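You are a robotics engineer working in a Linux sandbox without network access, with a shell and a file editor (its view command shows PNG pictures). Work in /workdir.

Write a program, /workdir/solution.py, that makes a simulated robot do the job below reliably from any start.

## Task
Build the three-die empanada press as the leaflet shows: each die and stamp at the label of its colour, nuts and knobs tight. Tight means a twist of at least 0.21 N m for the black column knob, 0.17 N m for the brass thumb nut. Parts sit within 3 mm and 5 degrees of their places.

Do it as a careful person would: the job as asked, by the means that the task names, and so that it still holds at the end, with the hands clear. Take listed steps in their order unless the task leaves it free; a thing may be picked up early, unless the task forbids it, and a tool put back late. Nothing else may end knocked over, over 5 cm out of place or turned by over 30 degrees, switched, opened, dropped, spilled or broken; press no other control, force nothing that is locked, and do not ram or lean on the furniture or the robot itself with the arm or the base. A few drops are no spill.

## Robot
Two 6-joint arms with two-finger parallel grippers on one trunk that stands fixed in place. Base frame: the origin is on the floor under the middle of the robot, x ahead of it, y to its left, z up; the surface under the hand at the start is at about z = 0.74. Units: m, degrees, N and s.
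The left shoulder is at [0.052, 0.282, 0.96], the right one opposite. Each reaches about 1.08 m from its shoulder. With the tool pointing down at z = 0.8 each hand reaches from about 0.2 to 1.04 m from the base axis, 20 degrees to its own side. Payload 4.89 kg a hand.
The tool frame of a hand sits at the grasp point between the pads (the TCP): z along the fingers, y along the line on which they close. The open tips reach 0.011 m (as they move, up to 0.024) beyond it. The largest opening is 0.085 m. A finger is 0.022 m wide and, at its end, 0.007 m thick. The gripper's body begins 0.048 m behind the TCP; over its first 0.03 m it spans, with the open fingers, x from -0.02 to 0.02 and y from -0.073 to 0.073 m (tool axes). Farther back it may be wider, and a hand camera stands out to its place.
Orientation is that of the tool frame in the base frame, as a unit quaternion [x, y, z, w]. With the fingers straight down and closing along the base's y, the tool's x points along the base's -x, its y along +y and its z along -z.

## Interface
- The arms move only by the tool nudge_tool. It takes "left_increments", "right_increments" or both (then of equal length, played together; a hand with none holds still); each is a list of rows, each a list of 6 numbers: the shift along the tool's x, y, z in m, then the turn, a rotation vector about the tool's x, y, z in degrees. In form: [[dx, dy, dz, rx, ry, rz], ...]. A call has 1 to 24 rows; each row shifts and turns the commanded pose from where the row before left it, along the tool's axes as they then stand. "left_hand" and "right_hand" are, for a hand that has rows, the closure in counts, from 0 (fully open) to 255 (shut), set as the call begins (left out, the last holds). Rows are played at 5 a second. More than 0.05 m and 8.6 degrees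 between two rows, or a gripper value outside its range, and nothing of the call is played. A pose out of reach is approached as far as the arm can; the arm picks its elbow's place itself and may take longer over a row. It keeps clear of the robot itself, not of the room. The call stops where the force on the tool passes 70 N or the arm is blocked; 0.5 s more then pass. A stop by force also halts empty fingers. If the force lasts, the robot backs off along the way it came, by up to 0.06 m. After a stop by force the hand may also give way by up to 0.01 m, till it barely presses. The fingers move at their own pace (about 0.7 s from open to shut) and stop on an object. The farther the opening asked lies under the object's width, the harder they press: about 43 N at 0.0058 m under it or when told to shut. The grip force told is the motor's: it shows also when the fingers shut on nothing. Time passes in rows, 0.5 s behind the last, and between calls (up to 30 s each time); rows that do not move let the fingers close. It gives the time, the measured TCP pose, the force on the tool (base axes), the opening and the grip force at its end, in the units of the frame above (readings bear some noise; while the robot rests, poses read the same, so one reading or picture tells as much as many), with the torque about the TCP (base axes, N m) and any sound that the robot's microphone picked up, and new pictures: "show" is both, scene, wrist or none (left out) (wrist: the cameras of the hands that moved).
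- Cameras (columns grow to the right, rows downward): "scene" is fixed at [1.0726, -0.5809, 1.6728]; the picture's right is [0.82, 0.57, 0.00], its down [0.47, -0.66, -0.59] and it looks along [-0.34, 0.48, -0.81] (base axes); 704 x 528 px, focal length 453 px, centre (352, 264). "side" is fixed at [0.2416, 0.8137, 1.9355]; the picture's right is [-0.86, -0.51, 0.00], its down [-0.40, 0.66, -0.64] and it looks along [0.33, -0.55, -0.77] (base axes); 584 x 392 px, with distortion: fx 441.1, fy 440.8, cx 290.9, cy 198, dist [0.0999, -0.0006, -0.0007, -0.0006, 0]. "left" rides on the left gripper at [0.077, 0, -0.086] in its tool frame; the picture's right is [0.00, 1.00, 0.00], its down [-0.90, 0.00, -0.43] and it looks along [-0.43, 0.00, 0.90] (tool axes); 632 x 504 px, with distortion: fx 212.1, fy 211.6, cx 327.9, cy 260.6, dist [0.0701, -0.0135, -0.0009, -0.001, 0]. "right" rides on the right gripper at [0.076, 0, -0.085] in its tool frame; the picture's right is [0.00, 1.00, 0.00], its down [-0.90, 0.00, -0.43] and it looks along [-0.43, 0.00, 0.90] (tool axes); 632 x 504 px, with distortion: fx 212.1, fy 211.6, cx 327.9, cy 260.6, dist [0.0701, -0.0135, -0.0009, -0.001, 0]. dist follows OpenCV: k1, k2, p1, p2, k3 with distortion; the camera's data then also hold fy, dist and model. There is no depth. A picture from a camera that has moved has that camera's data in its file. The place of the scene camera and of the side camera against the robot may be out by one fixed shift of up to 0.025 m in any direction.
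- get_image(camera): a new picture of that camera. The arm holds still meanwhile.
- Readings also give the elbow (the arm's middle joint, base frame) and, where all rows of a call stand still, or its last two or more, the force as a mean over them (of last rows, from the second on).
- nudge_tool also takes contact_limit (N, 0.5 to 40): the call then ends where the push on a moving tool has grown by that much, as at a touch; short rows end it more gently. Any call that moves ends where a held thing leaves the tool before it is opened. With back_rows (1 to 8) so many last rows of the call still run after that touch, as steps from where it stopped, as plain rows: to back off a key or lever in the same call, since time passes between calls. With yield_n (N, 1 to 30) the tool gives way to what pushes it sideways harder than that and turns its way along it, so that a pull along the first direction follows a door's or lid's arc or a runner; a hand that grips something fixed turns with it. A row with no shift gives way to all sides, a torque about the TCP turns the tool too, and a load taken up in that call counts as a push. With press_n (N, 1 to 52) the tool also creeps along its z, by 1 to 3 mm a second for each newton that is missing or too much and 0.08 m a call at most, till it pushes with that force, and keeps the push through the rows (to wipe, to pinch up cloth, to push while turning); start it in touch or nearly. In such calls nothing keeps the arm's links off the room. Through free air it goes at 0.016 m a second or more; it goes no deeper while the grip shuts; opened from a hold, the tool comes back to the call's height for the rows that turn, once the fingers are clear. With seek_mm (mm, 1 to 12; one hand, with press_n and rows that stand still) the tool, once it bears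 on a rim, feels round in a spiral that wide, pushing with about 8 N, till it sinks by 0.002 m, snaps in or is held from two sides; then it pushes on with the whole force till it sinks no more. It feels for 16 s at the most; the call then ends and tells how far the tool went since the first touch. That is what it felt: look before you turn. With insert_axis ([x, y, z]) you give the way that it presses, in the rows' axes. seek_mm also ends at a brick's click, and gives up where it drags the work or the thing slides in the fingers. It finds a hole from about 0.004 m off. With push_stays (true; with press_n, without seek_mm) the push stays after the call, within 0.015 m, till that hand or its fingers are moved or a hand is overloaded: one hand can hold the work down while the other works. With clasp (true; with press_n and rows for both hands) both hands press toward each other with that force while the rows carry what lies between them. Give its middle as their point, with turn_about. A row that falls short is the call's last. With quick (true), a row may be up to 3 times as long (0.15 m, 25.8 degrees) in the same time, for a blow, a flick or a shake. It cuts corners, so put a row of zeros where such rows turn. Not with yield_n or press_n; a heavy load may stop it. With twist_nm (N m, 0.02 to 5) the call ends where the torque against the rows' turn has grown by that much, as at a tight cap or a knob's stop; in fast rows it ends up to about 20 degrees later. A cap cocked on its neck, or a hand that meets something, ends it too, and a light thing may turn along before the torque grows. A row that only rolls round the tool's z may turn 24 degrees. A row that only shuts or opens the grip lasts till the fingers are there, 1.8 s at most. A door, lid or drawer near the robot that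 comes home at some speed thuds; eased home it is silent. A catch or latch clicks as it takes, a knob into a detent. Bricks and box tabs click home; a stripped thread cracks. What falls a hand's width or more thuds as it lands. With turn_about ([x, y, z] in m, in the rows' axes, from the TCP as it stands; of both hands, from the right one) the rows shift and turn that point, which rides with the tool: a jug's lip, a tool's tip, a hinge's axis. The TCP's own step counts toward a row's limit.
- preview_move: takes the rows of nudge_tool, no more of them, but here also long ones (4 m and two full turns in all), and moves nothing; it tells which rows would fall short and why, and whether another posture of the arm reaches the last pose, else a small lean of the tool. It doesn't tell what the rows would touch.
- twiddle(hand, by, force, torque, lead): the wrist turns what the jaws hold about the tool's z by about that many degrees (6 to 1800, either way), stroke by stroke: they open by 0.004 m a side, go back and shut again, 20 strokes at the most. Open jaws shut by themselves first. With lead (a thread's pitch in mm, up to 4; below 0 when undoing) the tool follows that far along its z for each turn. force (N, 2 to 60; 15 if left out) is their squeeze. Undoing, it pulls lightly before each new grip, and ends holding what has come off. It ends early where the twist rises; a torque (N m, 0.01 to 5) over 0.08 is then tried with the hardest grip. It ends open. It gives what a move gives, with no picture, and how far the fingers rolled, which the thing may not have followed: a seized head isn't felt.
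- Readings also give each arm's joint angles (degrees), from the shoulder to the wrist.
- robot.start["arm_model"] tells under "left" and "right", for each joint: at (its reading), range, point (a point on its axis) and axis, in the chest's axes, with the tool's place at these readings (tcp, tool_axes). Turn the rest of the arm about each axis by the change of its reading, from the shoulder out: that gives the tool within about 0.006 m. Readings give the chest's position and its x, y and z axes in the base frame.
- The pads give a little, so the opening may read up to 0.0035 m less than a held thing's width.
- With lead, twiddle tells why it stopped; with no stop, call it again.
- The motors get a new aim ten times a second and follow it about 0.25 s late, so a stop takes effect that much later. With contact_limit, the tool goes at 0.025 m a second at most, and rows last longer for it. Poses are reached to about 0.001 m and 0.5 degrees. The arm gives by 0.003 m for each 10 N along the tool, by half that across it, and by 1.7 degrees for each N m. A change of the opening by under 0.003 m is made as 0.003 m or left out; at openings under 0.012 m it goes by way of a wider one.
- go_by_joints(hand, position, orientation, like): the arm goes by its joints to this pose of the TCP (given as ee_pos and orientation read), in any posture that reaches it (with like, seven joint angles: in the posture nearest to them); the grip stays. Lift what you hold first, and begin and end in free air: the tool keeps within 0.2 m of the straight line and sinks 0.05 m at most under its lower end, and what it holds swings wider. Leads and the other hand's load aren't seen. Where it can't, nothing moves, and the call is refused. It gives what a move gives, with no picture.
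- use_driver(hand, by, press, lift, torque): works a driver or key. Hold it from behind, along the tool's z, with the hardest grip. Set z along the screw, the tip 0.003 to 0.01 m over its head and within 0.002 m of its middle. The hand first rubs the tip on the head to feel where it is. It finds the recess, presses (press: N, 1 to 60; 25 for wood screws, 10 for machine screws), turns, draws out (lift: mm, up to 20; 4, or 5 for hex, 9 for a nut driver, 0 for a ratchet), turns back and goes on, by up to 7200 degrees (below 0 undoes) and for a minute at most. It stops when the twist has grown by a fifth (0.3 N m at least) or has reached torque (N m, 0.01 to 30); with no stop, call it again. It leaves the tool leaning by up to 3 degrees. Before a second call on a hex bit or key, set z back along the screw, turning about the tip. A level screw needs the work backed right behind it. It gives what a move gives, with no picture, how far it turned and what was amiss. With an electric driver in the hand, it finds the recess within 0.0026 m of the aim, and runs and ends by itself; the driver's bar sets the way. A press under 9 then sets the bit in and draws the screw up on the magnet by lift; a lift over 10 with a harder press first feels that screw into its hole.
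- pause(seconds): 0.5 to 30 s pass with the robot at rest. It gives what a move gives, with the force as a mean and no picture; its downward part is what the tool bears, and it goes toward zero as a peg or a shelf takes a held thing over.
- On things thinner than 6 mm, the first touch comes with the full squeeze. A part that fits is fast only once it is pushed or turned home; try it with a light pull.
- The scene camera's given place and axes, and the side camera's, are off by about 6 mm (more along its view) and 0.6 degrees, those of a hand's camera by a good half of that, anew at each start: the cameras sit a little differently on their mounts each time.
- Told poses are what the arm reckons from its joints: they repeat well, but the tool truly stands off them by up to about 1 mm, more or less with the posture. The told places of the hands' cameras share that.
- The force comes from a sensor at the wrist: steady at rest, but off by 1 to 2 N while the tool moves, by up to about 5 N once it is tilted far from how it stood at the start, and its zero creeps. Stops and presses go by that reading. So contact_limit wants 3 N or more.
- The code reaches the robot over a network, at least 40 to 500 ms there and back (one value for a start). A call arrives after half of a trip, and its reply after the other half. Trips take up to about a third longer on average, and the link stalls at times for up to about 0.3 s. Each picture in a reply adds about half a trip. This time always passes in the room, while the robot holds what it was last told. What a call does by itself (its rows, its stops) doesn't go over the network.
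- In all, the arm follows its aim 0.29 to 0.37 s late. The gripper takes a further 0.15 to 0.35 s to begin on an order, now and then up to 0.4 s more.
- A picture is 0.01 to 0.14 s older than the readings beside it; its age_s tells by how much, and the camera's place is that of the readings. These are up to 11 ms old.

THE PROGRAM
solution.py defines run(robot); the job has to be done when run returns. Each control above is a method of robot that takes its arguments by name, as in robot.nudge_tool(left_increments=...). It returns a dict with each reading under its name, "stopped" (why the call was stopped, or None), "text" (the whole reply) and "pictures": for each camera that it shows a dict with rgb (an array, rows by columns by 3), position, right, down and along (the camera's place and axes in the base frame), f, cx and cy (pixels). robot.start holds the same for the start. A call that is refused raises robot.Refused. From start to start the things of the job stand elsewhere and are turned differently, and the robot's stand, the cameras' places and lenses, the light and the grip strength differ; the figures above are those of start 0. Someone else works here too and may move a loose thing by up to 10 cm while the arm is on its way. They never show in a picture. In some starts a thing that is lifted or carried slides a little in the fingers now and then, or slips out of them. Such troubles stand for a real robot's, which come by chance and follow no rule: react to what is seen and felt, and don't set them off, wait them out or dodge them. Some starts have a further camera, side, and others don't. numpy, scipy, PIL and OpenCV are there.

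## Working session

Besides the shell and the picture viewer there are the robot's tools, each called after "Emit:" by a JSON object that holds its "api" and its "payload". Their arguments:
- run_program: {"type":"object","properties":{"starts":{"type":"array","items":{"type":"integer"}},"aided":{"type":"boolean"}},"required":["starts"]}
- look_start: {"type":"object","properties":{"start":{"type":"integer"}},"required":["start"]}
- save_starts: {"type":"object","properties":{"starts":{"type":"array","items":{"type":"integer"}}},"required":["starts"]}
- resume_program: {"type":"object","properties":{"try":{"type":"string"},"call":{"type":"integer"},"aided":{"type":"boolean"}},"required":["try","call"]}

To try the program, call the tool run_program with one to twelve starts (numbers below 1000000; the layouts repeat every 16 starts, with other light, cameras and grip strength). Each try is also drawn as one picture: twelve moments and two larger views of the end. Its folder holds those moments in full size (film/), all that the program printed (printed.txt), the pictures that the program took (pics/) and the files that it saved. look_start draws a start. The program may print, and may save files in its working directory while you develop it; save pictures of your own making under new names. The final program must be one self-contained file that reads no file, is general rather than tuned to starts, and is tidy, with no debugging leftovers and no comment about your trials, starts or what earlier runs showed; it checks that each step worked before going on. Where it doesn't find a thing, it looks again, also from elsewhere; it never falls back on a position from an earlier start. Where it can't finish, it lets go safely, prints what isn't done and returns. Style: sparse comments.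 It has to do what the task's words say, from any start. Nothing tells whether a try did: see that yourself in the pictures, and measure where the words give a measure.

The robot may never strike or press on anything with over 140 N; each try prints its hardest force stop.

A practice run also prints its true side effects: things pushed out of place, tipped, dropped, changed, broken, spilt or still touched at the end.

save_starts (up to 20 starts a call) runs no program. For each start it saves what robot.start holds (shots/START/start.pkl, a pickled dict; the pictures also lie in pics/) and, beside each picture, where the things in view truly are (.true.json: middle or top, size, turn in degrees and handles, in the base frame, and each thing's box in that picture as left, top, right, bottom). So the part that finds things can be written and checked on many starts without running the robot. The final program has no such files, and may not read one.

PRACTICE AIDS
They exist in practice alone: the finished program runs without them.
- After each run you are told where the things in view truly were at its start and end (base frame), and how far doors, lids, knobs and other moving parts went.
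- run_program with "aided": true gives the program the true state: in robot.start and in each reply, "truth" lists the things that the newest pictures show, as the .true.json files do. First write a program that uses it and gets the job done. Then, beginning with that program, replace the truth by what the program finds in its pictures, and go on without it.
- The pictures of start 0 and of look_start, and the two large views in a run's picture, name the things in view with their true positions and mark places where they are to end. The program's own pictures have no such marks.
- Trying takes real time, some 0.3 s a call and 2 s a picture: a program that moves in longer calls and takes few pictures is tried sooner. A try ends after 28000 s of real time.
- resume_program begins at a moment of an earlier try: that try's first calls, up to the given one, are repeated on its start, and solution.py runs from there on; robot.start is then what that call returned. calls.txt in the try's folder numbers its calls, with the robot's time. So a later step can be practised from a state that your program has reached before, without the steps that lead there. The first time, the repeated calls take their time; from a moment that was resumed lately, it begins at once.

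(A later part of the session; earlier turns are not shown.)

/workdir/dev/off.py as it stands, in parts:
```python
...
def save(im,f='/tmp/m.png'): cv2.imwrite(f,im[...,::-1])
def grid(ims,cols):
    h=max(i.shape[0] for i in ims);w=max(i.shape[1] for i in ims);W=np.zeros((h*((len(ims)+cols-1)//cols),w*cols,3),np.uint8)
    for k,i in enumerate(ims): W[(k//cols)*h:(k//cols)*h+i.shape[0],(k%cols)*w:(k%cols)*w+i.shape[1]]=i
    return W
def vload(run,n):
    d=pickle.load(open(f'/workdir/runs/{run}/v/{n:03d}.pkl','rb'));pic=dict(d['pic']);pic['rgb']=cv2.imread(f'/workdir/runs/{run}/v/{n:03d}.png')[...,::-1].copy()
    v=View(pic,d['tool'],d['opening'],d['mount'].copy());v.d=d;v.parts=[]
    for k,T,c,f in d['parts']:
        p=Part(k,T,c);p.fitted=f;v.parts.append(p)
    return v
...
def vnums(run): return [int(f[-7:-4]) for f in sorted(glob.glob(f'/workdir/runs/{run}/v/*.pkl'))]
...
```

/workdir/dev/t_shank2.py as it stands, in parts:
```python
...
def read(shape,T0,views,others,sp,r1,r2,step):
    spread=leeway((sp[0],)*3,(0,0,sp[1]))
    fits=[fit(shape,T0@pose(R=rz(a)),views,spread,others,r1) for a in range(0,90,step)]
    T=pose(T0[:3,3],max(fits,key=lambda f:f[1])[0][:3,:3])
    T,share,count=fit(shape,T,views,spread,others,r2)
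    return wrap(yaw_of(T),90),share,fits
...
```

Emit:
{"api": "run_program", "payload": {"starts": [72,73,74,75,76,77,78,79,80,81,82,83]}}

```text
start 72: the program ran to its end; ended at 1810 s after 615 calls; force stops 0; side effects: none; picture: runs/032_start72/film.png
truly, at the start (base frame, m): red empanada die middle [0.645, 0.327, 0.75], turned 74.0 degrees; ejector pad middle [0.862, 0.553, 0.746], turned 24.0 degrees; red flavour stamp middle [0.621, -0.131, 0.757], turned 19.0 degrees; yellow empanada die middle [0.755, 0.365, 0.75], turned -141.0 degrees; ejector pad middle [0.689, 0.557, 0.746], turned -132.0 degrees; yellow flavour stamp middle [0.789, -0.237, 0.757], turned -172.0 degrees; green empanada die middle [0.941, 0.447, 0.75], turned 59.0 degrees; ejector pad middle [0.796, 0.473, 0.746], turned 42.0 degrees; green flavour stamp middle [0.623, -0.32, 0.757], turned 137.0 degrees; crimping platen middle [0.67, 0.082, 0.763], turned -86.0 degrees; blue clamp bar middle [0.788, 0.184, 0.745], turned 58.0 degrees; return spring middle [0.712, 0.633, 0.767], turned 66.0 degrees; stop collar middle [0.623, -0.416, 0.744], turned -20.0 degrees; return spring middle [0.84, 0.334, 0.767], turned -139.0 degrees; stop collar middle [0.832, -0.07, 0.744], turned 62.0 degrees; black column knob middle [0.828, -0.299, 0.751], turned -94.0 degrees
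truly, at the end (base frame, m): red empanada die middle [0.929, 0.16, 0.768], turned -90.0 degrees; ejector pad middle [0.933, 0.079, 0.773], turned -90.0 degrees; red flavour stamp middle [0.929, 0.16, 0.818], turned 1.0 degrees; yellow empanada die middle [0.93, 0.079, 0.768], turned -91.0 degrees; ejector pad middle [0.932, 0.16, 0.773], turned -91.0 degrees; yellow flavour stamp middle [0.93, 0.08, 0.818], turned -178.0 degrees; green empanada die middle [0.93, -0.001, 0.768], turned -90.0 degrees; ejector pad middle [0.933, -0.001, 0.773], turned -88.0 degrees; green flavour stamp middle [0.93, 0.0, 0.818], turned 176.0 degrees; crimping platen middle [0.93, 0.08, 0.831], turned -90.0 degrees; blue clamp bar middle [0.93, 0.079, 0.84], turned 90.0 degrees; return spring middle [0.93, 0.225, 0.785], turned 37.0 degrees; stop collar middle [0.93, -0.065, 0.827], turned 9.0 degrees; return spring middle [0.928, -0.065, 0.785], turned -169.0 degrees; stop collar middle [0.931, 0.225, 0.828], turned 83.0 degrees; black column knob middle [0.93, 0.225, 0.844], turned -87.0 degrees
pad 3: the pad slipped out of the right hand
the press is built

start 73: the program ran to its end; ended at 1804 s after 673 calls; force stops 0; side effects: none; picture: runs/032_start73/film.png
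truly, at the start (base frame, m): red empanada die middle [0.651, 0.261, 0.75], turned -99.0 degrees; ejector pad middle [0.96, 0.419, 0.746], turned 84.0 degrees; red flavour stamp middle [0.751, -0.239, 0.757], turned 106.0 degrees; yellow empanada die middle [0.752, 0.303, 0.75], turned 118.0 degrees; ejector pad middle [0.636, 0.345, 0.746], turned 167.0 degrees; yellow flavour stamp middle [0.678, -0.22, 0.757], turned 70.0 degrees; green empanada die middle [0.82, 0.156, 0.75], turned 114.0 degrees; ejector pad middle [0.792, 0.455, 0.746], turned 158.0 degrees; green flavour stamp middle [0.639, -0.337, 0.757], turned -85.0 degrees; crimping platen middle [0.647, 0.038, 0.763], turned -89.0 degrees; blue clamp bar middle [0.746, -0.034, 0.745], turned -68.0 degrees; return spring middle [0.743, 0.378, 0.767], turned -77.0 degrees; stop collar middle [0.988, -0.178, 0.744], turned -125.0 degrees; return spring middle [0.859, 0.238, 0.767], turned 34.0 degrees; stop collar middle [0.963, -0.334, 0.744], turned -115.0 degrees; black column knob middle [0.726, -0.367, 0.751], turned 87.0 degrees
truly, at the end (base frame, m): red empanada die middle [0.93, 0.11, 0.768], turned -90.0 degrees; ejector pad middle [0.934, 0.03, 0.773], turned -90.0 degrees; red flavour stamp middle [0.93, 0.11, 0.818], turned 89.0 degrees; yellow empanada die middle [0.93, 0.03, 0.768], turned -90.0 degrees; ejector pad middle [0.933, -0.05, 0.773], turned -90.0 degrees; yellow flavour stamp middle [0.93, 0.03, 0.818], turned 90.0 degrees; green empanada die middle [0.93, -0.05, 0.768], turned -90.0 degrees; ejector pad middle [0.934, 0.11, 0.773], turned -90.0 degrees; green flavour stamp middle [0.93, -0.05, 0.818], turned -92.0 degrees; crimping platen middle [0.93, 0.029, 0.831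], turned -90.0 degrees; blue clamp bar middle [0.931, 0.029, 0.84], turned -90.0 degrees; return spring middle [0.93, 0.174, 0.785], turned -94.0 degrees; stop collar middle [0.93, 0.175, 0.828], turned -111.0 degrees; return spring middle [0.93, -0.116, 0.785], turned 20.0 degrees; stop collar middle [0.93, -0.115, 0.827], turned -112.0 degrees; black column knob middle [0.93, 0.175, 0.844], turned -76.0 degrees
knob 1: the knob slipped out of the left hand
the press is built

start 74: the program ran to its end; ended at 1817 s after 617 calls; force stops 0; side effects: none; picture: runs/032_start74/film.png
truly, at the start (base frame, m): red empanada die middle [0.699, 0.333, 0.75], turned -117.0 degrees; ejector pad middle [0.959, 0.203, 0.746], turned 161.0 degrees; red flavour stamp middle [0.673, -0.241, 0.757], turned -94.0 degrees; yellow empanada die middle [0.694, 0.227, 0.75], turned 167.0 degrees; ejector pad middle [0.653, 0.476, 0.746], turned 51.0 degrees; yellow flavour stamp middle [0.691, -0.338, 0.757], turned -79.0 degrees; green empanada die middle [0.866, 0.26, 0.75], turned -165.0 degrees; ejector pad middle [0.866, 0.406, 0.746], turned -73.0 degrees; green flavour stamp middle [0.658, -0.485, 0.757], turned 60.0 degrees; crimping platen middle [0.629, -0.036, 0.763], turned -88.0 degrees; blue clamp bar middle [0.762, -0.019, 0.745], turned -93.0 degrees; return spring middle [0.622, 0.394, 0.767], turned -39.0 degrees; stop collar middle [0.916, -0.274, 0.744], turned -170.0 degrees; return spring middle [0.779, 0.175, 0.767], turned -51.0 degrees; stop collar middle [0.699, -0.182, 0.744], turned -48.0 degrees; black column knob middle [0.846, -0.299, 0.751], turned 138.0 degrees
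truly, at the end (base frame, m): red empanada die middle [0.93, 0.06, 0.768], turned -89.0 degrees; ejector pad middle [0.934, -0.101, 0.773], turned -90.0 degrees; red flavour stamp middle [0.93, 0.059, 0.818], turned -89.0 degrees; yellow empanada die middle [0.93, -0.02, 0.768], turned -90.0 degrees; ejector pad middle [0.932, 0.059, 0.773], turned -88.0 degrees; yellow flavour stamp middle [0.93, -0.021, 0.818], turned 0.0 degrees; green empanada die middle [0.93, -0.101, 0.768], turned -90.0 degrees; ejector pad middle [0.934, -0.02, 0.773], turned -91.0 degrees; green flavour stamp middle [0.931, -0.101, 0.818], turned 0.0 degrees; crimping platen middle [0.93, -0.021, 0.831], turned -90.0 degrees; blue clamp bar middle [0.931, -0.021, 0.84], turned -90.0 degrees; return spring middle [0.93, 0.124, 0.785], turned -54.0 degrees; stop collar middle [0.93, -0.166, 0.827], turned -172.0 degrees; return spring middle [0.929, -0.166, 0.785], turned -84.0 degrees; stop collar middle [0.93, 0.125, 0.828], turned -19.0 degrees; black column knob middle [0.93, 0.125, 0.844], turned 133.0 degrees
the press is built

start 75: the program ran to its end; ended at 1639 s after 609 calls; force stops 0; side effects: none; picture: runs/032_start75/film.png
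truly, at the start (base frame, m): red empanada die middle [0.703, 0.371, 0.75], turned -91.0 degrees; ejector pad middle [0.688, 0.452, 0.746], turned 172.0 degrees; red flavour stamp middle [0.686, -0.255, 0.757], turned -168.0 degrees; yellow empanada die middle [0.854, 0.216, 0.75], turned -75.0 degrees; ejector pad middle [0.883, 0.483, 0.746], turned 34.0 degrees; yellow flavour stamp middle [0.722, -0.205, 0.757], turned -104.0 degrees; green empanada die middle [0.923, 0.333, 0.75], turned -20.0 degrees; ejector pad middle [0.862, 0.013, 0.746], turned -152.0 degrees; green flavour stamp middle [0.691, -0.399, 0.757], turned 99.0 degrees; crimping platen middle [0.715, 0.104, 0.763], turned -92.0 degrees; blue clamp bar middle [0.784, 0.075, 0.745], turned -85.0 degrees; return spring middle [0.775, 0.504, 0.767], turned 97.0 degrees; stop collar middle [0.692, -0.127, 0.744], turned -177.0 degrees; return spring middle [0.83, 0.289, 0.767], turned -107.0 degrees; stop collar middle [0.873, -0.047, 0.744], turned -147.0 degrees; black column knob middle [0.785, -0.316, 0.751], turned -83.0 degrees
truly, at the end (base frame, m): red empanada die middle [0.979, 0.16, 0.768], turned -90.0 degrees; ejector pad middle [0.983, 0.081, 0.773], turned -91.0 degrees; yellow empanada die middle [0.98, 0.08, 0.768], turned -90.0 degrees; ejector pad middle [0.982, 0.16, 0.773], turned -90.0 degrees; yellow flavour stamp middle [0.98, 0.079, 0.818], turned -90.0 degrees; green empanada die middle [0.98, 0.0, 0.768], turned -90.0 degrees; ejector pad middle [0.984, 0.0, 0.773], turned -90.0 degrees; green flavour stamp middle [0.98, 0.0, 0.818], turned 179.0 degrees; crimping platen middle [0.98, 0.08, 0.831], turned -90.0 degrees; blue clamp bar middle [0.98, 0.08, 0.84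], turned 90.0 degrees; return spring middle [0.98, 0.224, 0.785], turned 83.0 degrees; stop collar middle [0.98, -0.065, 0.827], turned 169.0 degrees; return spring middle [0.98, -0.064, 0.785], turned -138.0 degrees; stop collar middle [0.98, 0.225, 0.828], turned -134.0 degrees; black column knob middle [0.98, 0.225, 0.844], turned -76.0 degrees; brass thumb nut middle [0.981, 0.12, 0.854], turned -113.0 degrees
the press is built

start 76: the program ran to its end; ended at 1672 s after 570 calls; force stops 0; side effects: none; picture: runs/032_start76/film.png
truly, at the start (base frame, m): red empanada die middle [0.639, 0.205, 0.75], turned -92.0 degrees; ejector pad middle [0.835, -0.007, 0.746], turned -88.0 degrees; red flavour stamp middle [0.661, -0.261, 0.757], turned 121.0 degrees; yellow empanada die middle [0.758, 0.143, 0.75], turned -76.0 degrees; ejector pad middle [0.615, 0.364, 0.746], turned -88.0 degrees; yellow flavour stamp middle [0.767, -0.364, 0.757], turned 140.0 degrees; green empanada die middle [0.89, 0.308, 0.75], turned 77.0 degrees; ejector pad middle [0.728, 0.427, 0.746], turned -127.0 degrees; green flavour stamp middle [0.646, -0.364, 0.757], turned -175.0 degrees; crimping platen middle [0.666, -0.054, 0.763], turned -93.0 degrees; blue clamp bar middle [0.757, -0.097, 0.745], turned 105.0 degrees; return spring middle [0.875, 0.219, 0.767], turned 78.0 degrees; stop collar middle [0.638, -0.518, 0.744], turned 94.0 degrees; return spring middle [0.824, 0.118, 0.767], turned 28.0 degrees; stop collar middle [0.829, -0.447, 0.744], turned -73.0 degrees; black column knob middle [0.699, -0.42, 0.751], turned -90.0 degrees
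truly, at the end (base frame, m): red empanada die middle [0.93, 0.009, 0.768], turned -90.0 degrees; ejector pad middle [0.933, -0.15, 0.773], turned -90.0 degrees; red flavour stamp middle [0.93, 0.009, 0.818], turned 91.0 degrees; yellow empanada die middle [0.93, -0.071, 0.768], turned -90.0 degrees; ejector pad middle [0.932, -0.07, 0.773], turned -90.0 degrees; yellow flavour stamp middle [0.93, -0.071, 0.818], turned -179.0 degrees; green empanada die middle [0.93, -0.15, 0.768], turned -90.0 degrees; ejector pad middle [0.934, 0.01, 0.773], turned -90.0 degrees; green flavour stamp middle [0.931, -0.15, 0.818], turned 179.0 degrees; crimping platen middle [0.93, -0.071, 0.831], turned -90.0 degrees; blue clamp bar middle [0.93, -0.071, 0.84], turned 90.0 degrees; return spring middle [0.931, 0.075, 0.785], turned 78.0 degrees; stop collar middle [0.93, -0.215, 0.827], turned 117.0 degrees; return spring middle [0.932, -0.215, 0.785], turned 13.0 degrees; stop collar middle [0.93, 0.075, 0.828], turned -39.0 degrees; black column knob middle [0.93, 0.075, 0.844], turned -83.0 degrees
collar 2: the fingers missed the collar
stamp 3: the green stamp does not sit in the fingers as it should
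the press is built

start 77: the program ran to its end; ended at 1861 s after 645 calls; force stops 0; side effects: none; picture: runs/032_start77/film.png
truly, at the start (base frame, m): red empanada die middle [0.716, 0.122, 0.75], turned 150.0 degrees; ejector pad middle [1.013, 0.201, 0.746], turned 98.0 degrees; red flavour stamp middle [0.681, -0.309, 0.757], turned -100.0 degrees; yellow empanada die middle [0.83, 0.128, 0.75], turned 76.0 degrees; ejector pad middle [0.672, 0.394, 0.746], turned 17.0 degrees; yellow flavour stamp middle [0.759, -0.381, 0.757], turned -86.0 degrees; green empanada die middle [0.862, 0.322, 0.75], turned -68.0 degrees; ejector pad middle [0.637, 0.213, 0.746], turned -101.0 degrees; green flavour stamp middle [0.749, -0.469, 0.757], turned -34.0 degrees; crimping platen middle [0.652, -0.105, 0.763], turned -88.0 degrees; blue clamp bar middle [0.759, -0.108, 0.745], turned 84.0 degrees; return spring middle [0.836, 0.025, 0.767], turned 24.0 degrees; stop collar middle [0.778, -0.293, 0.744], turned 82.0 degrees; return spring middle [0.827, 0.434, 0.767], turned 91.0 degrees; stop collar middle [0.644, -0.501, 0.744], turned -176.0 degrees; black column knob middle [0.662, -0.419, 0.751], turned -66.0 degrees
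truly, at the end (base frame, m): red empanada die middle [0.93, 0.01, 0.768], turned -90.0 degrees; ejector pad middle [0.934, -0.15, 0.773], turned -90.0 degrees; red flavour stamp middle [0.929, 0.01, 0.818], turned -91.0 degrees; yellow empanada die middle [0.931, -0.07, 0.768], turned -90.0 degrees; ejector pad middle [0.933, 0.01, 0.773], turned -90.0 degrees; green empanada die middle [0.93, -0.15, 0.768], turned -90.0 degrees; ejector pad middle [0.933, -0.07, 0.773], turned -89.0 degrees; green flavour stamp middle [0.929, -0.149, 0.818], turned 1.0 degrees; crimping platen middle [0.929, -0.07, 0.831], turned -90.0 degrees; blue clamp bar middle [0.929, -0.069, 0.84], turned 90.0 degrees; return spring middle [0.93, -0.215, 0.785], turned 14.0 degrees; stop collar middle [0.93, 0.075, 0.828], turned 98.0 degrees; return spring middle [0.929, 0.075, 0.785], turned 76.0 degrees; stop collar middle [0.93, -0.215, 0.827], turned -158.0 degrees; black column knob middle [0.93, 0.075, 0.844], turned -61.0 degrees; brass thumb nut middle [0.929, -0.03, 0.854], turned -155.0 degrees
nut 2: the nut slipped out of the right hand
nut 2: the nut slipped out of the right hand
the press is built

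start 78: the program ran to its end; ended at 2096 s after 779 calls; force stops 0; side effects: none; picture: runs/032_start78/film.png
truly, at the start (base frame, m): red empanada die middle [0.737, 0.329, 0.75], turned -68.0 degrees; ejector pad middle [0.861, 0.321, 0.746], turned -123.0 degrees; red flavour stamp middle [0.842, -0.208, 0.757], turned -147.0 degrees; yellow empanada die middle [0.961, 0.392, 0.75], turned -109.0 degrees; ejector pad middle [0.916, 0.133, 0.746], turned -147.0 degrees; yellow flavour stamp middle [0.731, -0.18, 0.757], turned -12.0 degrees; green empanada die middle [0.795, 0.442, 0.75], turned 34.0 degrees; ejector pad middle [0.938, 0.51, 0.746], turned -32.0 degrees; green flavour stamp middle [0.734, -0.234, 0.757], turned 120.0 degrees; crimping platen middle [0.732, 0.093, 0.763], turned -93.0 degrees; blue clamp bar middle [0.891, -0.012, 0.745], turned -90.0 degrees; return spring middle [0.84, 0.523, 0.767], turned -79.0 degrees; stop collar middle [0.955, -0.251, 0.744], turned 169.0 degrees; return spring middle [0.717, 0.485, 0.767], turned -90.0 degrees; stop collar middle [0.945, -0.188, 0.744], turned -13.0 degrees; black column knob middle [0.908, -0.302, 0.751], turned -102.0 degrees
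truly, at the end (base frame, m): red empanada die middle [1.03, 0.159, 0.768], turned -90.0 degrees; ejector pad middle [1.032, 0.08, 0.773], turned -89.0 degrees; red flavour stamp middle [1.03, 0.159, 0.818], turned -90.0 degrees; yellow empanada die middle [1.029, 0.08, 0.768], turned -90.0 degrees; ejector pad middle [1.033, 0.0, 0.773], turned -90.0 degrees; yellow flavour stamp middle [1.029, 0.079, 0.818], turned 1.0 degrees; green empanada die middle [1.03, 0.0, 0.768], turned -90.0 degrees; ejector pad middle [1.034, 0.159, 0.773], turned -90.0 degrees; green flavour stamp middle [1.029, 0.0, 0.818], turned 180.0 degrees; crimping platen middle [1.03, 0.079, 0.831], turned -90.0 degrees; blue clamp bar middle [1.029, 0.079, 0.84], turned 90.0 degrees; return spring middle [1.03, 0.225, 0.785], turned -94.0 degrees; stop collar middle [1.03, -0.065, 0.827], turned 153.0 degrees; return spring middle [1.03, -0.066, 0.785], turned -120.0 degrees; stop collar middle [1.03, 0.225, 0.828], turned 1.0 degrees; black column knob middle [1.03, -0.065, 0.842], turned 177.0 degrees
the press is built

start 79: the program ran to its end; ended at 1896 s after 621 calls; force stops 0; side effects: none; picture: runs/032_start79/film.png
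truly, at the start (base frame, m): red empanada die middle [0.714, 0.347, 0.75], turned -167.0 degrees; ejector pad middle [0.948, 0.32, 0.746], turned -133.0 degrees; red flavour stamp middle [0.706, -0.238, 0.757], turned -135.0 degrees; yellow empanada die middle [0.727, 0.181, 0.75], turned -84.0 degrees; ejector pad middle [0.777, 0.055, 0.746], turned 68.0 degrees; yellow flavour stamp middle [0.66, -0.361, 0.757], turned 46.0 degrees; green empanada die middle [0.815, 0.139, 0.75], turned -90.0 degrees; ejector pad middle [0.972, 0.192, 0.746], turned 130.0 degrees; green flavour stamp middle [0.725, -0.404, 0.757], turned -50.0 degrees; crimping platen middle [0.632, -0.091, 0.763], turned -91.0 degrees; blue clamp bar middle [0.796, -0.13, 0.745], turned 92.0 degrees; return spring middle [0.799, 0.372, 0.767], turned 60.0 degrees; stop collar middle [0.698, -0.09, 0.744], turned -160.0 degrees; return spring middle [0.75, 0.257, 0.767], turned -38.0 degrees; stop collar middle [0.796, -0.273, 0.744], turned -33.0 degrees; black column knob middle [0.892, -0.352, 0.751], turned 75.0 degrees
truly, at the end (base frame, m): red empanada die middle [0.93, 0.009, 0.768], turned -90.0 degrees; ejector pad middle [0.934, 0.009, 0.773], turned -90.0 degrees; red flavour stamp middle [0.93, 0.009, 0.818], turned -90.0 degrees; yellow empanada die middle [0.93, -0.07, 0.768], turned -90.0 degrees; ejector pad middle [0.934, -0.151, 0.773], turned -88.0 degrees; yellow flavour stamp middle [0.93, -0.071, 0.818], turned 89.0 degrees; green empanada die middle [0.931, -0.15, 0.768], turned -90.0 degrees; ejector pad middle [0.933, -0.071, 0.773], turned -89.0 degrees; green flavour stamp middle [0.93, -0.151, 0.818], turned 0.0 degrees; crimping platen middle [0.93, -0.071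, 0.831], turned -90.0 degrees; blue clamp bar middle [0.93, -0.071, 0.84], turned 90.0 degrees; return spring middle [0.93, 0.075, 0.785], turned 45.0 degrees; stop collar middle [0.93, 0.075, 0.828], turned -144.0 degrees; return spring middle [0.932, -0.215, 0.785], turned -61.0 degrees; stop collar middle [0.93, -0.215, 0.827], turned -36.0 degrees; black column knob middle [0.93, 0.075, 0.844], turned 85.0 degrees
stamp 1: the red stamp is not in its place
the press is built

start 80: the program ran to its end; ended at 1604 s after 604 calls; force stops 0; side effects: none; picture: runs/032_start80/film.png
truly, at the start (base frame, m): red empanada die middle [0.641, 0.282, 0.75], turned 66.0 degrees; ejector pad middle [0.69, 0.385, 0.746], turned -113.0 degrees; red flavour stamp middle [0.678, -0.203, 0.757], turned -96.0 degrees; yellow empanada die middle [0.819, 0.201, 0.75], turned -90.0 degrees; ejector pad middle [0.664, 0.489, 0.746], turned -178.0 degrees; yellow flavour stamp middle [0.661, -0.132, 0.757], turned -109.0 degrees; green empanada die middle [0.866, 0.427, 0.75], turned -62.0 degrees; ejector pad middle [0.829, 0.059, 0.746], turned -105.0 degrees; green flavour stamp middle [0.684, -0.329, 0.757], turned -7.0 degrees; crimping platen middle [0.733, 0.043, 0.763], turned -92.0 degrees; blue clamp bar middle [0.908, 0.304, 0.745], turned -9.0 degrees; return spring middle [0.791, 0.45, 0.767], turned 59.0 degrees; stop collar middle [0.879, -0.502, 0.744], turned 31.0 degrees; return spring middle [0.648, 0.539, 0.767], turned -130.0 degrees; stop collar middle [0.65, -0.412, 0.744], turned -113.0 degrees; black column knob middle [0.873, -0.345, 0.751], turned 14.0 degrees
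truly, at the end (base frame, m): red empanada die middle [0.93, 0.11, 0.768], turned -90.0 degrees; ejector pad middle [0.932, 0.03, 0.773], turned -89.0 degrees; red flavour stamp middle [0.93, 0.109, 0.818], turned -92.0 degrees; yellow empanada die middle [0.93, 0.03, 0.768], turned -89.0 degrees; ejector pad middle [0.933, 0.109, 0.773], turned -90.0 degrees; yellow flavour stamp middle [0.93, 0.03, 0.818], turned -90.0 degrees; green empanada die middle [0.93, -0.051, 0.768], turned -90.0 degrees; ejector pad middle [0.934, -0.051, 0.773], turned -90.0 degrees; green flavour stamp middle [0.93, -0.05, 0.818], turned -1.0 degrees; crimping platen middle [0.93, 0.029, 0.831], turned -90.0 degrees; blue clamp bar middle [0.93, 0.029, 0.84], turned -90.0 degrees; return spring middle [0.93, -0.116, 0.785], turned 60.0 degrees; stop collar middle [0.93, -0.115, 0.827], turned 47.0 degrees; return spring middle [0.93, 0.175, 0.785], turned -162.0 degrees; stop collar middle [0.931, 0.174, 0.828], turned -112.0 degrees; black column knob middle [0.93, -0.115, 0.842], turned -73.0 degrees
collar 1: the fingers missed the collar
the press is built

start 81: the program ran to its end; ended at 1725 s after 593 calls; force stops 0; side effects: none; picture: runs/032_start81/film.png
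truly, at the start (base frame, m): red empanada die middle [0.754, 0.375, 0.75], turned -84.0 degrees; ejector pad middle [0.885, 0.11, 0.746], turned 86.0 degrees; red flavour stamp middle [0.775, -0.259, 0.757], turned 58.0 degrees; yellow empanada die middle [0.778, 0.278, 0.75], turned -94.0 degrees; ejector pad middle [0.937, 0.472, 0.746], turned 96.0 degrees; yellow flavour stamp middle [0.744, -0.201, 0.757], turned 44.0 degrees; green empanada die middle [0.96, 0.351, 0.75], turned 16.0 degrees; ejector pad middle [0.7, 0.273, 0.746], turned -115.0 degrees; green flavour stamp middle [0.717, -0.264, 0.757], turned 162.0 degrees; crimping platen middle [0.74, 0.051, 0.763], turned -83.0 degrees; blue clamp bar middle [0.891, -0.053, 0.745], turned -74.0 degrees; return spring middle [0.933, 0.229, 0.767], turned -96.0 degrees; stop collar middle [0.834, -0.343, 0.744], turned -126.0 degrees; return spring middle [0.938, 0.286, 0.767], turned -61.0 degrees; stop collar middle [0.971, -0.219, 0.744], turned 61.0 degrees; black column knob middle [0.816, -0.402, 0.751], turned -35.0 degrees
truly, at the end (base frame, m): red empanada die middle [0.98, 0.11, 0.768], turned -90.0 degrees; ejector pad middle [0.984, -0.05, 0.773], turned -90.0 degrees; red flavour stamp middle [0.98, 0.11, 0.818], turned 87.0 degrees; yellow empanada die middle [0.98, 0.03, 0.768], turned -90.0 degrees; ejector pad middle [0.983, 0.11, 0.773], turned -90.0 degrees; yellow flavour stamp middle [0.979, 0.03, 0.818], turned 90.0 degrees; green empanada die middle [0.98, -0.05, 0.768], turned -90.0 degrees; ejector pad middle [0.984, 0.03, 0.773], turned -90.0 degrees; green flavour stamp middle [0.98, -0.05, 0.818], turned -179.0 degrees; crimping platen middle [0.98, 0.03, 0.831],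 turned -90.0 degrees; blue clamp bar middle [0.979, 0.03, 0.84], turned 90.0 degrees; return spring middle [0.98, -0.115, 0.785], turned -112.0 degrees; stop collar middle [0.98, -0.115, 0.827], turned -119.0 degrees; return spring middle [0.979, 0.175, 0.785], turned -61.0 degrees; stop collar middle [0.98, 0.175, 0.828], turned 25.0 degrees; black column knob middle [0.98, 0.175, 0.844], turned -140.0 degrees
the press is built

start 82: the program ran to its end; ended at 1609 s after 559 calls; force stops 0; side effects: none; picture: runs/032_start82/film.png
truly, at the start (base frame, m): red empanada die middle [0.71, 0.379, 0.75], turned -85.0 degrees; ejector pad middle [0.998, 0.494, 0.746], turned 146.0 degrees; red flavour stamp middle [0.7, -0.101, 0.757], turned 65.0 degrees; yellow empanada die middle [0.797, 0.254, 0.75], turned -55.0 degrees; ejector pad middle [0.677, 0.605, 0.746], turned -78.0 degrees; yellow flavour stamp middle [0.707, -0.047, 0.757], turned 177.0 degrees; green empanada die middle [0.852, 0.362, 0.75], turned -39.0 degrees; ejector pad middle [0.695, 0.483, 0.746], turned -58.0 degrees; green flavour stamp middle [0.792, -0.235, 0.757], turned -144.0 degrees; crimping platen middle [0.686, 0.159, 0.763], turned -90.0 degrees; blue clamp bar middle [0.872, -0.019, 0.745], turned -104.0 degrees; return spring middle [0.646, 0.542, 0.767], turned -13.0 degrees; stop collar middle [0.758, 0.017, 0.744], turned 25.0 degrees; return spring middle [0.903, 0.258, 0.767], turned -19.0 degrees; stop collar middle [0.899, -0.241, 0.744], turned -106.0 degrees; black column knob middle [0.872, -0.338, 0.751], turned 153.0 degrees
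truly, at the end (base frame, m): red empanada die middle [0.979, 0.21, 0.768], turned -90.0 degrees; ejector pad middle [0.984, 0.13, 0.773], turned -89.0 degrees; red flavour stamp middle [0.98, 0.209, 0.818], turned 88.0 degrees; yellow empanada die middle [0.98, 0.13, 0.768], turned -89.0 degrees; ejector pad middle [0.982, 0.21, 0.773], turned -91.0 degrees; yellow flavour stamp middle [0.98, 0.129, 0.818], turned -180.0 degrees; green empanada die middle [0.98, 0.05, 0.768], turned -90.0 degrees; ejector pad middle [0.984, 0.05, 0.773], turned -91.0 degrees; green flavour stamp middle [0.98, 0.05, 0.818], turned -90.0 degrees; crimping platen middle [0.98, 0.129, 0.831], turned -90.0 degrees; blue clamp bar middle [0.98, 0.129, 0.84], turned 90.0 degrees; return spring middle [0.98, 0.275, 0.785], turned -43.0 degrees; stop collar middle [0.98, 0.275, 0.828], turned 39.0 degrees; return spring middle [0.98, -0.015, 0.785], turned -35.0 degrees; stop collar middle [0.98, -0.015, 0.827], turned -102.0 degrees; black column knob middle [0.98, 0.275, 0.844], turned 54.0 degrees
the press is built

start 83: the program ran to its end; ended at 2187 s after 1013 calls; force stops 0; side effects: none; picture: runs/032_start83/film.png
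truly, at the start (base frame, m): red empanada die middle [0.661, 0.243, 0.75], turned -95.0 degrees; ejector pad middle [0.966, 0.369, 0.746], turned -154.0 degrees; red flavour stamp middle [0.707, -0.283, 0.757], turned -180.0 degrees; yellow empanada die middle [0.801, 0.132, 0.75], turned -88.0 degrees; ejector pad middle [0.773, 0.224, 0.746], turned 58.0 degrees; yellow flavour stamp middle [0.631, -0.294, 0.757], turned -100.0 degrees; green empanada die middle [0.986, 0.264, 0.75], turned 33.0 degrees; ejector pad middle [0.652, 0.526, 0.746], turned 103.0 degrees; green flavour stamp middle [0.694, -0.352, 0.757], turned 132.0 degrees; crimping platen middle [0.637, -0.004, 0.763], turned -94.0 degrees; blue clamp bar middle [0.768, -0.145, 0.745], turned -74.0 degrees; return spring middle [0.853, 0.46, 0.767], turned 160.0 degrees; stop collar middle [0.781, -0.395, 0.744], turned -105.0 degrees; return spring middle [0.765, 0.448, 0.767], turned 81.0 degrees; stop collar middle [0.841, -0.16, 0.744], turned 74.0 degrees; black column knob middle [0.836, -0.446, 0.751], turned 135.0 degrees
truly, at the end (base frame, m): red empanada die middle [0.93, 0.06, 0.768], turned -90.0 degrees; ejector pad middle [0.934, -0.02, 0.773], turned -90.0 degrees; red flavour stamp middle [0.93, 0.06, 0.818], turned -180.0 degrees; yellow empanada die middle [0.93, -0.019, 0.768], turned -90.0 degrees; ejector pad middle [0.934, -0.101, 0.773], turned -90.0 degrees; yellow flavour stamp middle [0.931, -0.019, 0.818], turned -90.0 degrees; green empanada die middle [0.93, -0.1, 0.768], turned -90.0 degrees; ejector pad middle [0.934, 0.06, 0.773], turned -90.0 degrees; green flavour stamp middle [0.931, -0.099, 0.818], turned 179.0 degrees; crimping platen middle [0.93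, -0.02, 0.831], turned -90.0 degrees; blue clamp bar middle [0.931, -0.02, 0.84], turned -90.0 degrees; return spring middle [0.93, 0.124, 0.785], turned 147.0 degrees; stop collar middle [0.93, -0.165, 0.827], turned -103.0 degrees; return spring middle [0.93, -0.165, 0.785], turned 81.0 degrees; stop collar middle [0.93, 0.125, 0.828], turned 84.0 degrees; black column knob middle [0.93, -0.165, 0.842], turned 43.0 degrees
the press is built
```

```bash
cd /workdir; for s in 76 79; do echo == $s; grep -v '^[0-9]* *!' runs/032_start$s/log.txt | grep -B9 -A7 'TROUBLE stamp' | cut -c1-150; done; echo == 83; grep -v '^[0-9]* *!' runs/032_start83/log.txt | grep -E 'creep|stroke|DONE (kn|nu)|grasp (kn|nu)' | cut -c1-190; ls runs/032_start75/film | tail -3
cat > /tmp/a.py <<'E'
exec(open('/workdir/dev/off.py').read())
ims=[]
for run in ('032_start75','032_start77'):
    n=[int(l.split()[0]) for l in open(f'/workdir/runs/{run}/log.txt') if 'DONE stamp 3' in l][0]
    ns=[x for x in vnums(run) if x>=n];ims+=[vload(run,ns[0]).rgb,vload(run,ns[-1]).rgb]
    ims.append(cv2.imread(sorted(glob.glob(f'/workdir/runs/{run}/film/*.png'))[-1])[...,::-1])
save(grid(ims,3))
E
python3 /tmp/a.py
```

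```text
== 76
368 1074 down -0.16 [-0.398 0.255] [-0.3 3 5.3]
369 1076 inspect yellow stamp [-0.16 -0.22 -0.07] 0.30 0.00 0.98 24
369 1076 DONE stamp 2 cpu 81
372 1087 refit green stamp [-0.565 -0.124] 0.00 0.73 123
372 1087 shank green stamp 6.37 0.79 44
372 1087 plan green stamp (right,(0.00,0.00),23.50,35,180) 60 direct
373 1092 refit green stamp [0.114 0.482] 0.00 0.93 24
376 1098 grasp green stamp [-0.37 -0.37 0.17] 27.50 24.50
377 1102 hold green stamp [-0.7 -0.1 -0.44] [0.05 -0.04 -0] 0.32 0.32 16
377 1102 TROUBLE stamp 3 the green stamp does not sit in the fingers as it should
388 1143 identify green stamp [819.8 -111.5 756.2] 5 1.71 [818.9 -111.4 739.9] 1.00
391 1162 refit green stamp [0.557 0.672] 0.00 0.67 123
391 1162 shank green stamp 3.97 0.76 44
391 1162 plan green stamp (right,(0.00,0.00),23.50,35,180) 60 direct
392 1168 refit green stamp [-0.672 0.096] 0.00 0.86 24
395 1174 grasp green stamp [-0.1 -0.39 -0.13] 27.50 24.70
396 1177 hold green stamp [-0.6 0.23 -0.23] [-0.11 -0.02 0] 0.56 0.56 16
== 79
349 1052 platen right [0.05 -0.04 0] 0.08 0.77 111
352 1056 down 20.04 [-0.5 1.7] [0 3.9 -0.5]
353 1058 down 19.89 [-0.1 1.7] [1.7 3.6 1.6]
354 1075 seek 12.97 [9 1.2] [2.2 1.1 7.8]
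355 1076 down 12.97 [9.1 1.2] [1 1.1 1.5]
356 1088 seek 7.11 [13 1.4] [1.7 0.4 7.6]
357 1090 inspect red stamp [-0.03 -0.89 0.38] 0.66 -0.00 0.26 24
359 1099 inspect red stamp [1.1 -0 -0.7] 0.97 -0.00 0.32 24
361 1106 inspect red stamp [-0.13 -0.34 0.57] 0.28 0.00 0.37 24
361 1106 TROUBLE stamp 1 the red stamp is not in its place
370 1138 identify red stamp [931.6 9.3 817.6] 5 1.42 [923.4 8.6 820.3] 54.03
370 1138 right red stamp 54.03 left 0.21 28.47 [760 40 754.8] 90.00
371 1149 refit red stamp [-0.191 0.359] -0.94 0.66 38
374 1156 grasp red stamp [0.5 -0.49 -0.38] 28.00 28.80
386 1203 identify red stamp [740.7 40.5 753.6] 5 1.61 [764.5 41 746.7] 74.84
386 1203 right red stamp 74.84 left 0.00 22.34 [760 40 740.6] 0.00
388 1216 refit red stamp [-0.075 0.933] 1.25 0.65 42
== 83
158 469 grasp knob [-0.15 -0.13 -0.54] 29.90 20.00
177 511 stroke left 152.00 -0.87 [0.05 0.09 0.1 0.04 -0.01 -0.1 -0.13 -0.13 -0.15]
212 647 creep 2129.59 [0 0.03 0.03 0.04 0.04 0.04 0.01 0.03] 31.50
229 674 creep 2228.01 [0 0.24 0.29 0.32 0.26 0.15 0.14 0.1 0.02 -0.02 -0.04 0.17 0.31 0.44 0.44] 30.40
253 706 creep 2269.24 [0 0.23 0.23 0.2 0.26 0.2 0.13 0.09 0.1 0.04 -0.01 -0.03 0.14 0.36 0.38 0.35 0.39 0.35 0.23 0.33 0.22 0.18 0.13 0.06] 31.50
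257 714 DONE knob 1 cpu 73
263 733 grasp knob [-0.3 0.33 -0.14] 30.40 19.90
279 766 stroke right 152.00 -0.97 [0.03 0.02 0.02 0.02 0.01 0.01 0.03 0.01 0.04]
314 905 creep 2129.65 [0 -0.01 -0.04 0.04 0.06 0.06 0.02 0.03] 29.70
340 944 creep 2242.55 [0 0.14 0.11 0.14 0.14 0.12 0.17 0.15 0.18 0.15 0.16 0.19 0.21 0.23 0.23 0.24 0.27 0.31 0.27 0.28 0.27 0.25 0.23 0.23] 31.30
366 977 creep 2324.85 [0 0.04 -0.05 -0.04 0.19 0.26 0.26 0.28 0.24 0.24 0.21 0.19 0.22 0.15 0.16 0.13 0.11 0.08 0.02 -0.08 -0.09 0.15 0.26 0.3] 30.40
390 1007 creep 2393.14 [0 0.11 0.08 0.03 0.05 -0.04 -0.02 0.3 0.32 0.29 0.28 0.27 0.19 0.21 0.14 0.17 0.18 0.12 0.1 0.04 0.03 -0.07 -0.01 0.27] 29.70
414 1038 creep 2461.68 [0 0.16 0.14 0.09 0.06 0 -0.05 -0.05 0.26 0.29 0.33 0.27 0.35 0.28 0.17 0.25 0.2 0.16 0.11 0.07 0.03 -0.12 -0.06 -0.1] 29.90
418 1046 DONE knob 2 cpu 76
479 1238 grasp nut [0.65 -0.71 -0.76] 24.80 19.90
494 1271 stroke left 128.00 -0.68 [0.14 0.2 0.13 0.07 -0.06 -0.18 -0.21 -0.23]
551 1440 creep 2176.83 [0 0.19 0.18 0.17 0.07 0.1 -0.01 0.09 -0.01 -0.04 0.04 0.17 0.19 0.2 0.21 0.21 0.16 0.18 0.11 0.06 0.09 0.03 -0 -0.07] 24.40
575 1470 creep 2245.68 [0 0.19 0.07 0.2 0.08 0.01 0.09 -0.01 0.06 0.02 -0.01 0.15 0.32 0.28 0.16 0.2 0.23 0.13 0.04 0.09 0.11 0.05 -0.02 -0.02] 24.40
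599 1502 creep 2314.63 [0 0.1 0.19 0.22 0.13 0.14 0.08 0.07 0.06 -0.05 0.02 -0.01 0.13 0.22 0.2 0.2 0.22 0.16 0.1 0.13 0.16 0.14 0.03 -0.01] 24.40
603 1510 DONE nut 1 cpu 94
608 1525 grasp nut [0.49 -0.08 0.74] 23.20 20.00
623 1557 stroke right 128.00 -0.87 [0.09 0.12 0.06 0.04 0.05 0.05 0.03 0.07]
680 1721 creep 2105.98 [0 -0.1 -0.09 -0.11 0.07 0.16 0.14 0.12 0.09 0.08 0.1 0.03 0.07 0.03 0.03 -0.01 -0.05 -0.07 -0.1 -0.07 0.11 0.22 0.2 0.16] 23.90
706 1756 creep 2194.64 [0 0.01 -0.06 -0.06 -0.12 -0.01 0.09 0.18 0.17 0.13 0.12 0.05 0.04 0.1 0.02 -0.01 0 -0.02 -0.06 -0.09 -0.11 0.08 0.17 0.14] 23.70
732 1790 creep 2288.07 [0 0.02 -0.02 -0.03 -0.08 -0.09 0.05 0.13 0.15 0.14 0.14 0.12 0.14 0.11 0.09 0.07 -0.01 0.03 -0.03 -0.06 -0.09 -0.09 0.16 0.2] 23.70
742 1808 creep 2427.13 [0 0.07 -0.04 -0.04 -0.1 -0.11 -0.09 0.03] 23.20
768 1842 creep 2474.12 [0 0.06 0.05 -0.01 -0.04 -0.03 -0.14 0.13 0.16 0.19 0.17 0.21 0.17 0.17 0.13 0.11 0.06 0.06 0.03 0.02 -0.03 -0.08 0.09 0.19] 23.20
778 1858 creep 2566.50 [0 -0.02 0.06 -0.05 -0.08 -0.06 -0.15 0.01] 23.20
804 1892 creep 2611.48 [0 0.11 0.05 0.03 0 -0.06 -0.12 0.02 0.15 0.2 0.21 0.21 0.21 0.15 0.15 0.12 0.13 0.11 0.01 -0.01 0.01 -0.04 -0.04 0.17] 23.20
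812 1904 creep 2680.30 [0 0.09 0 0.04 -0.01 -0.04 -0.12 -0.1] 23.70
838 1938 creep 2728.98 [0 0.12 0.05 0.04 -0.02 -0.06 -0.06 -0.11 0.09 0.23 0.19 0.18 0.15 0.14 0.08 0.16 0.06 0.11 0.05 0.06 -0.04 -0.08 -0.06 0.03] 23.20
848 1956 creep 2826.22 [0 0.08 0.04 0.01 0 -0.06 -0.11 -0.1] 23.70
858 1974 creep 2922.02 [0 0.06 0.07 0.01 -0 -0.05 -0.04 -0.11] 23.70
884 2009 creep 2974.25 [0 0.17 0.08 0.05 -0.1 -0.02 -0.08 -0.12 -0 0.18 0.18 0.24 0.2 0.16 0.17 0.11 0.14 0.11 0.07 0.02 0.03 -0.03 -0.06 -0.03] 23.20
910 2046 creep 3073.11 [0 0.14 0.09 -0 0.01 -0.07 -0.12 -0.16 -0.09 0.13 0.21 0.23 0.24 0.21 0.09 0.1 0.11 0.1 0.03 0.07 0.02 -0.07 -0.04 -0.08] 23.20
934 2077 creep 3142.51 [0 0.15 0.05 0.06 0.02 -0.04 -0.07 -0.1 -0.09 0.08 0.23 0.19 0.18 0.19 0.13 0.17 0.13 0.11 0.07 0.07 0.01 -0.05 -0.02 -0.14] 23.70
960 2114 creep 3243.87 [0 0.16 -0 0.06 0.01 -0.01 -0.1 -0.09 -0.14 0.04 0.22 0.2 0.27 0.27 0.15 0.16 0.1 0.03 0.1 0.08 0.02 -0.02 -0.04 -0.09] 23.70
984 2144 creep 3313.21 [0 0.14 0.18 0.1 0.08 0.02 -0.08 -0.06 -0.09 -0.05 0.14 0.21 0.25 0.2 0.22 0.14 0.16 0.21 0.15 0.03 0.05 0.02 -0.05 -0.05] 23.90
1008 2175 creep 3382.07 [0 0.16 0.13 0.13 0.1 0.02 -0.04 -0.09 -0.1 -0.1 0.12 0.26 0.2 0.2 0.22 0.15 0.16 0.15 0.13 0.16 0.09 0.01 -0.03 -0.05] 23.90
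1012 2183 DONE nut 2 cpu 100
09_1160s.png
10_1434s.png
11_1639s.png
```

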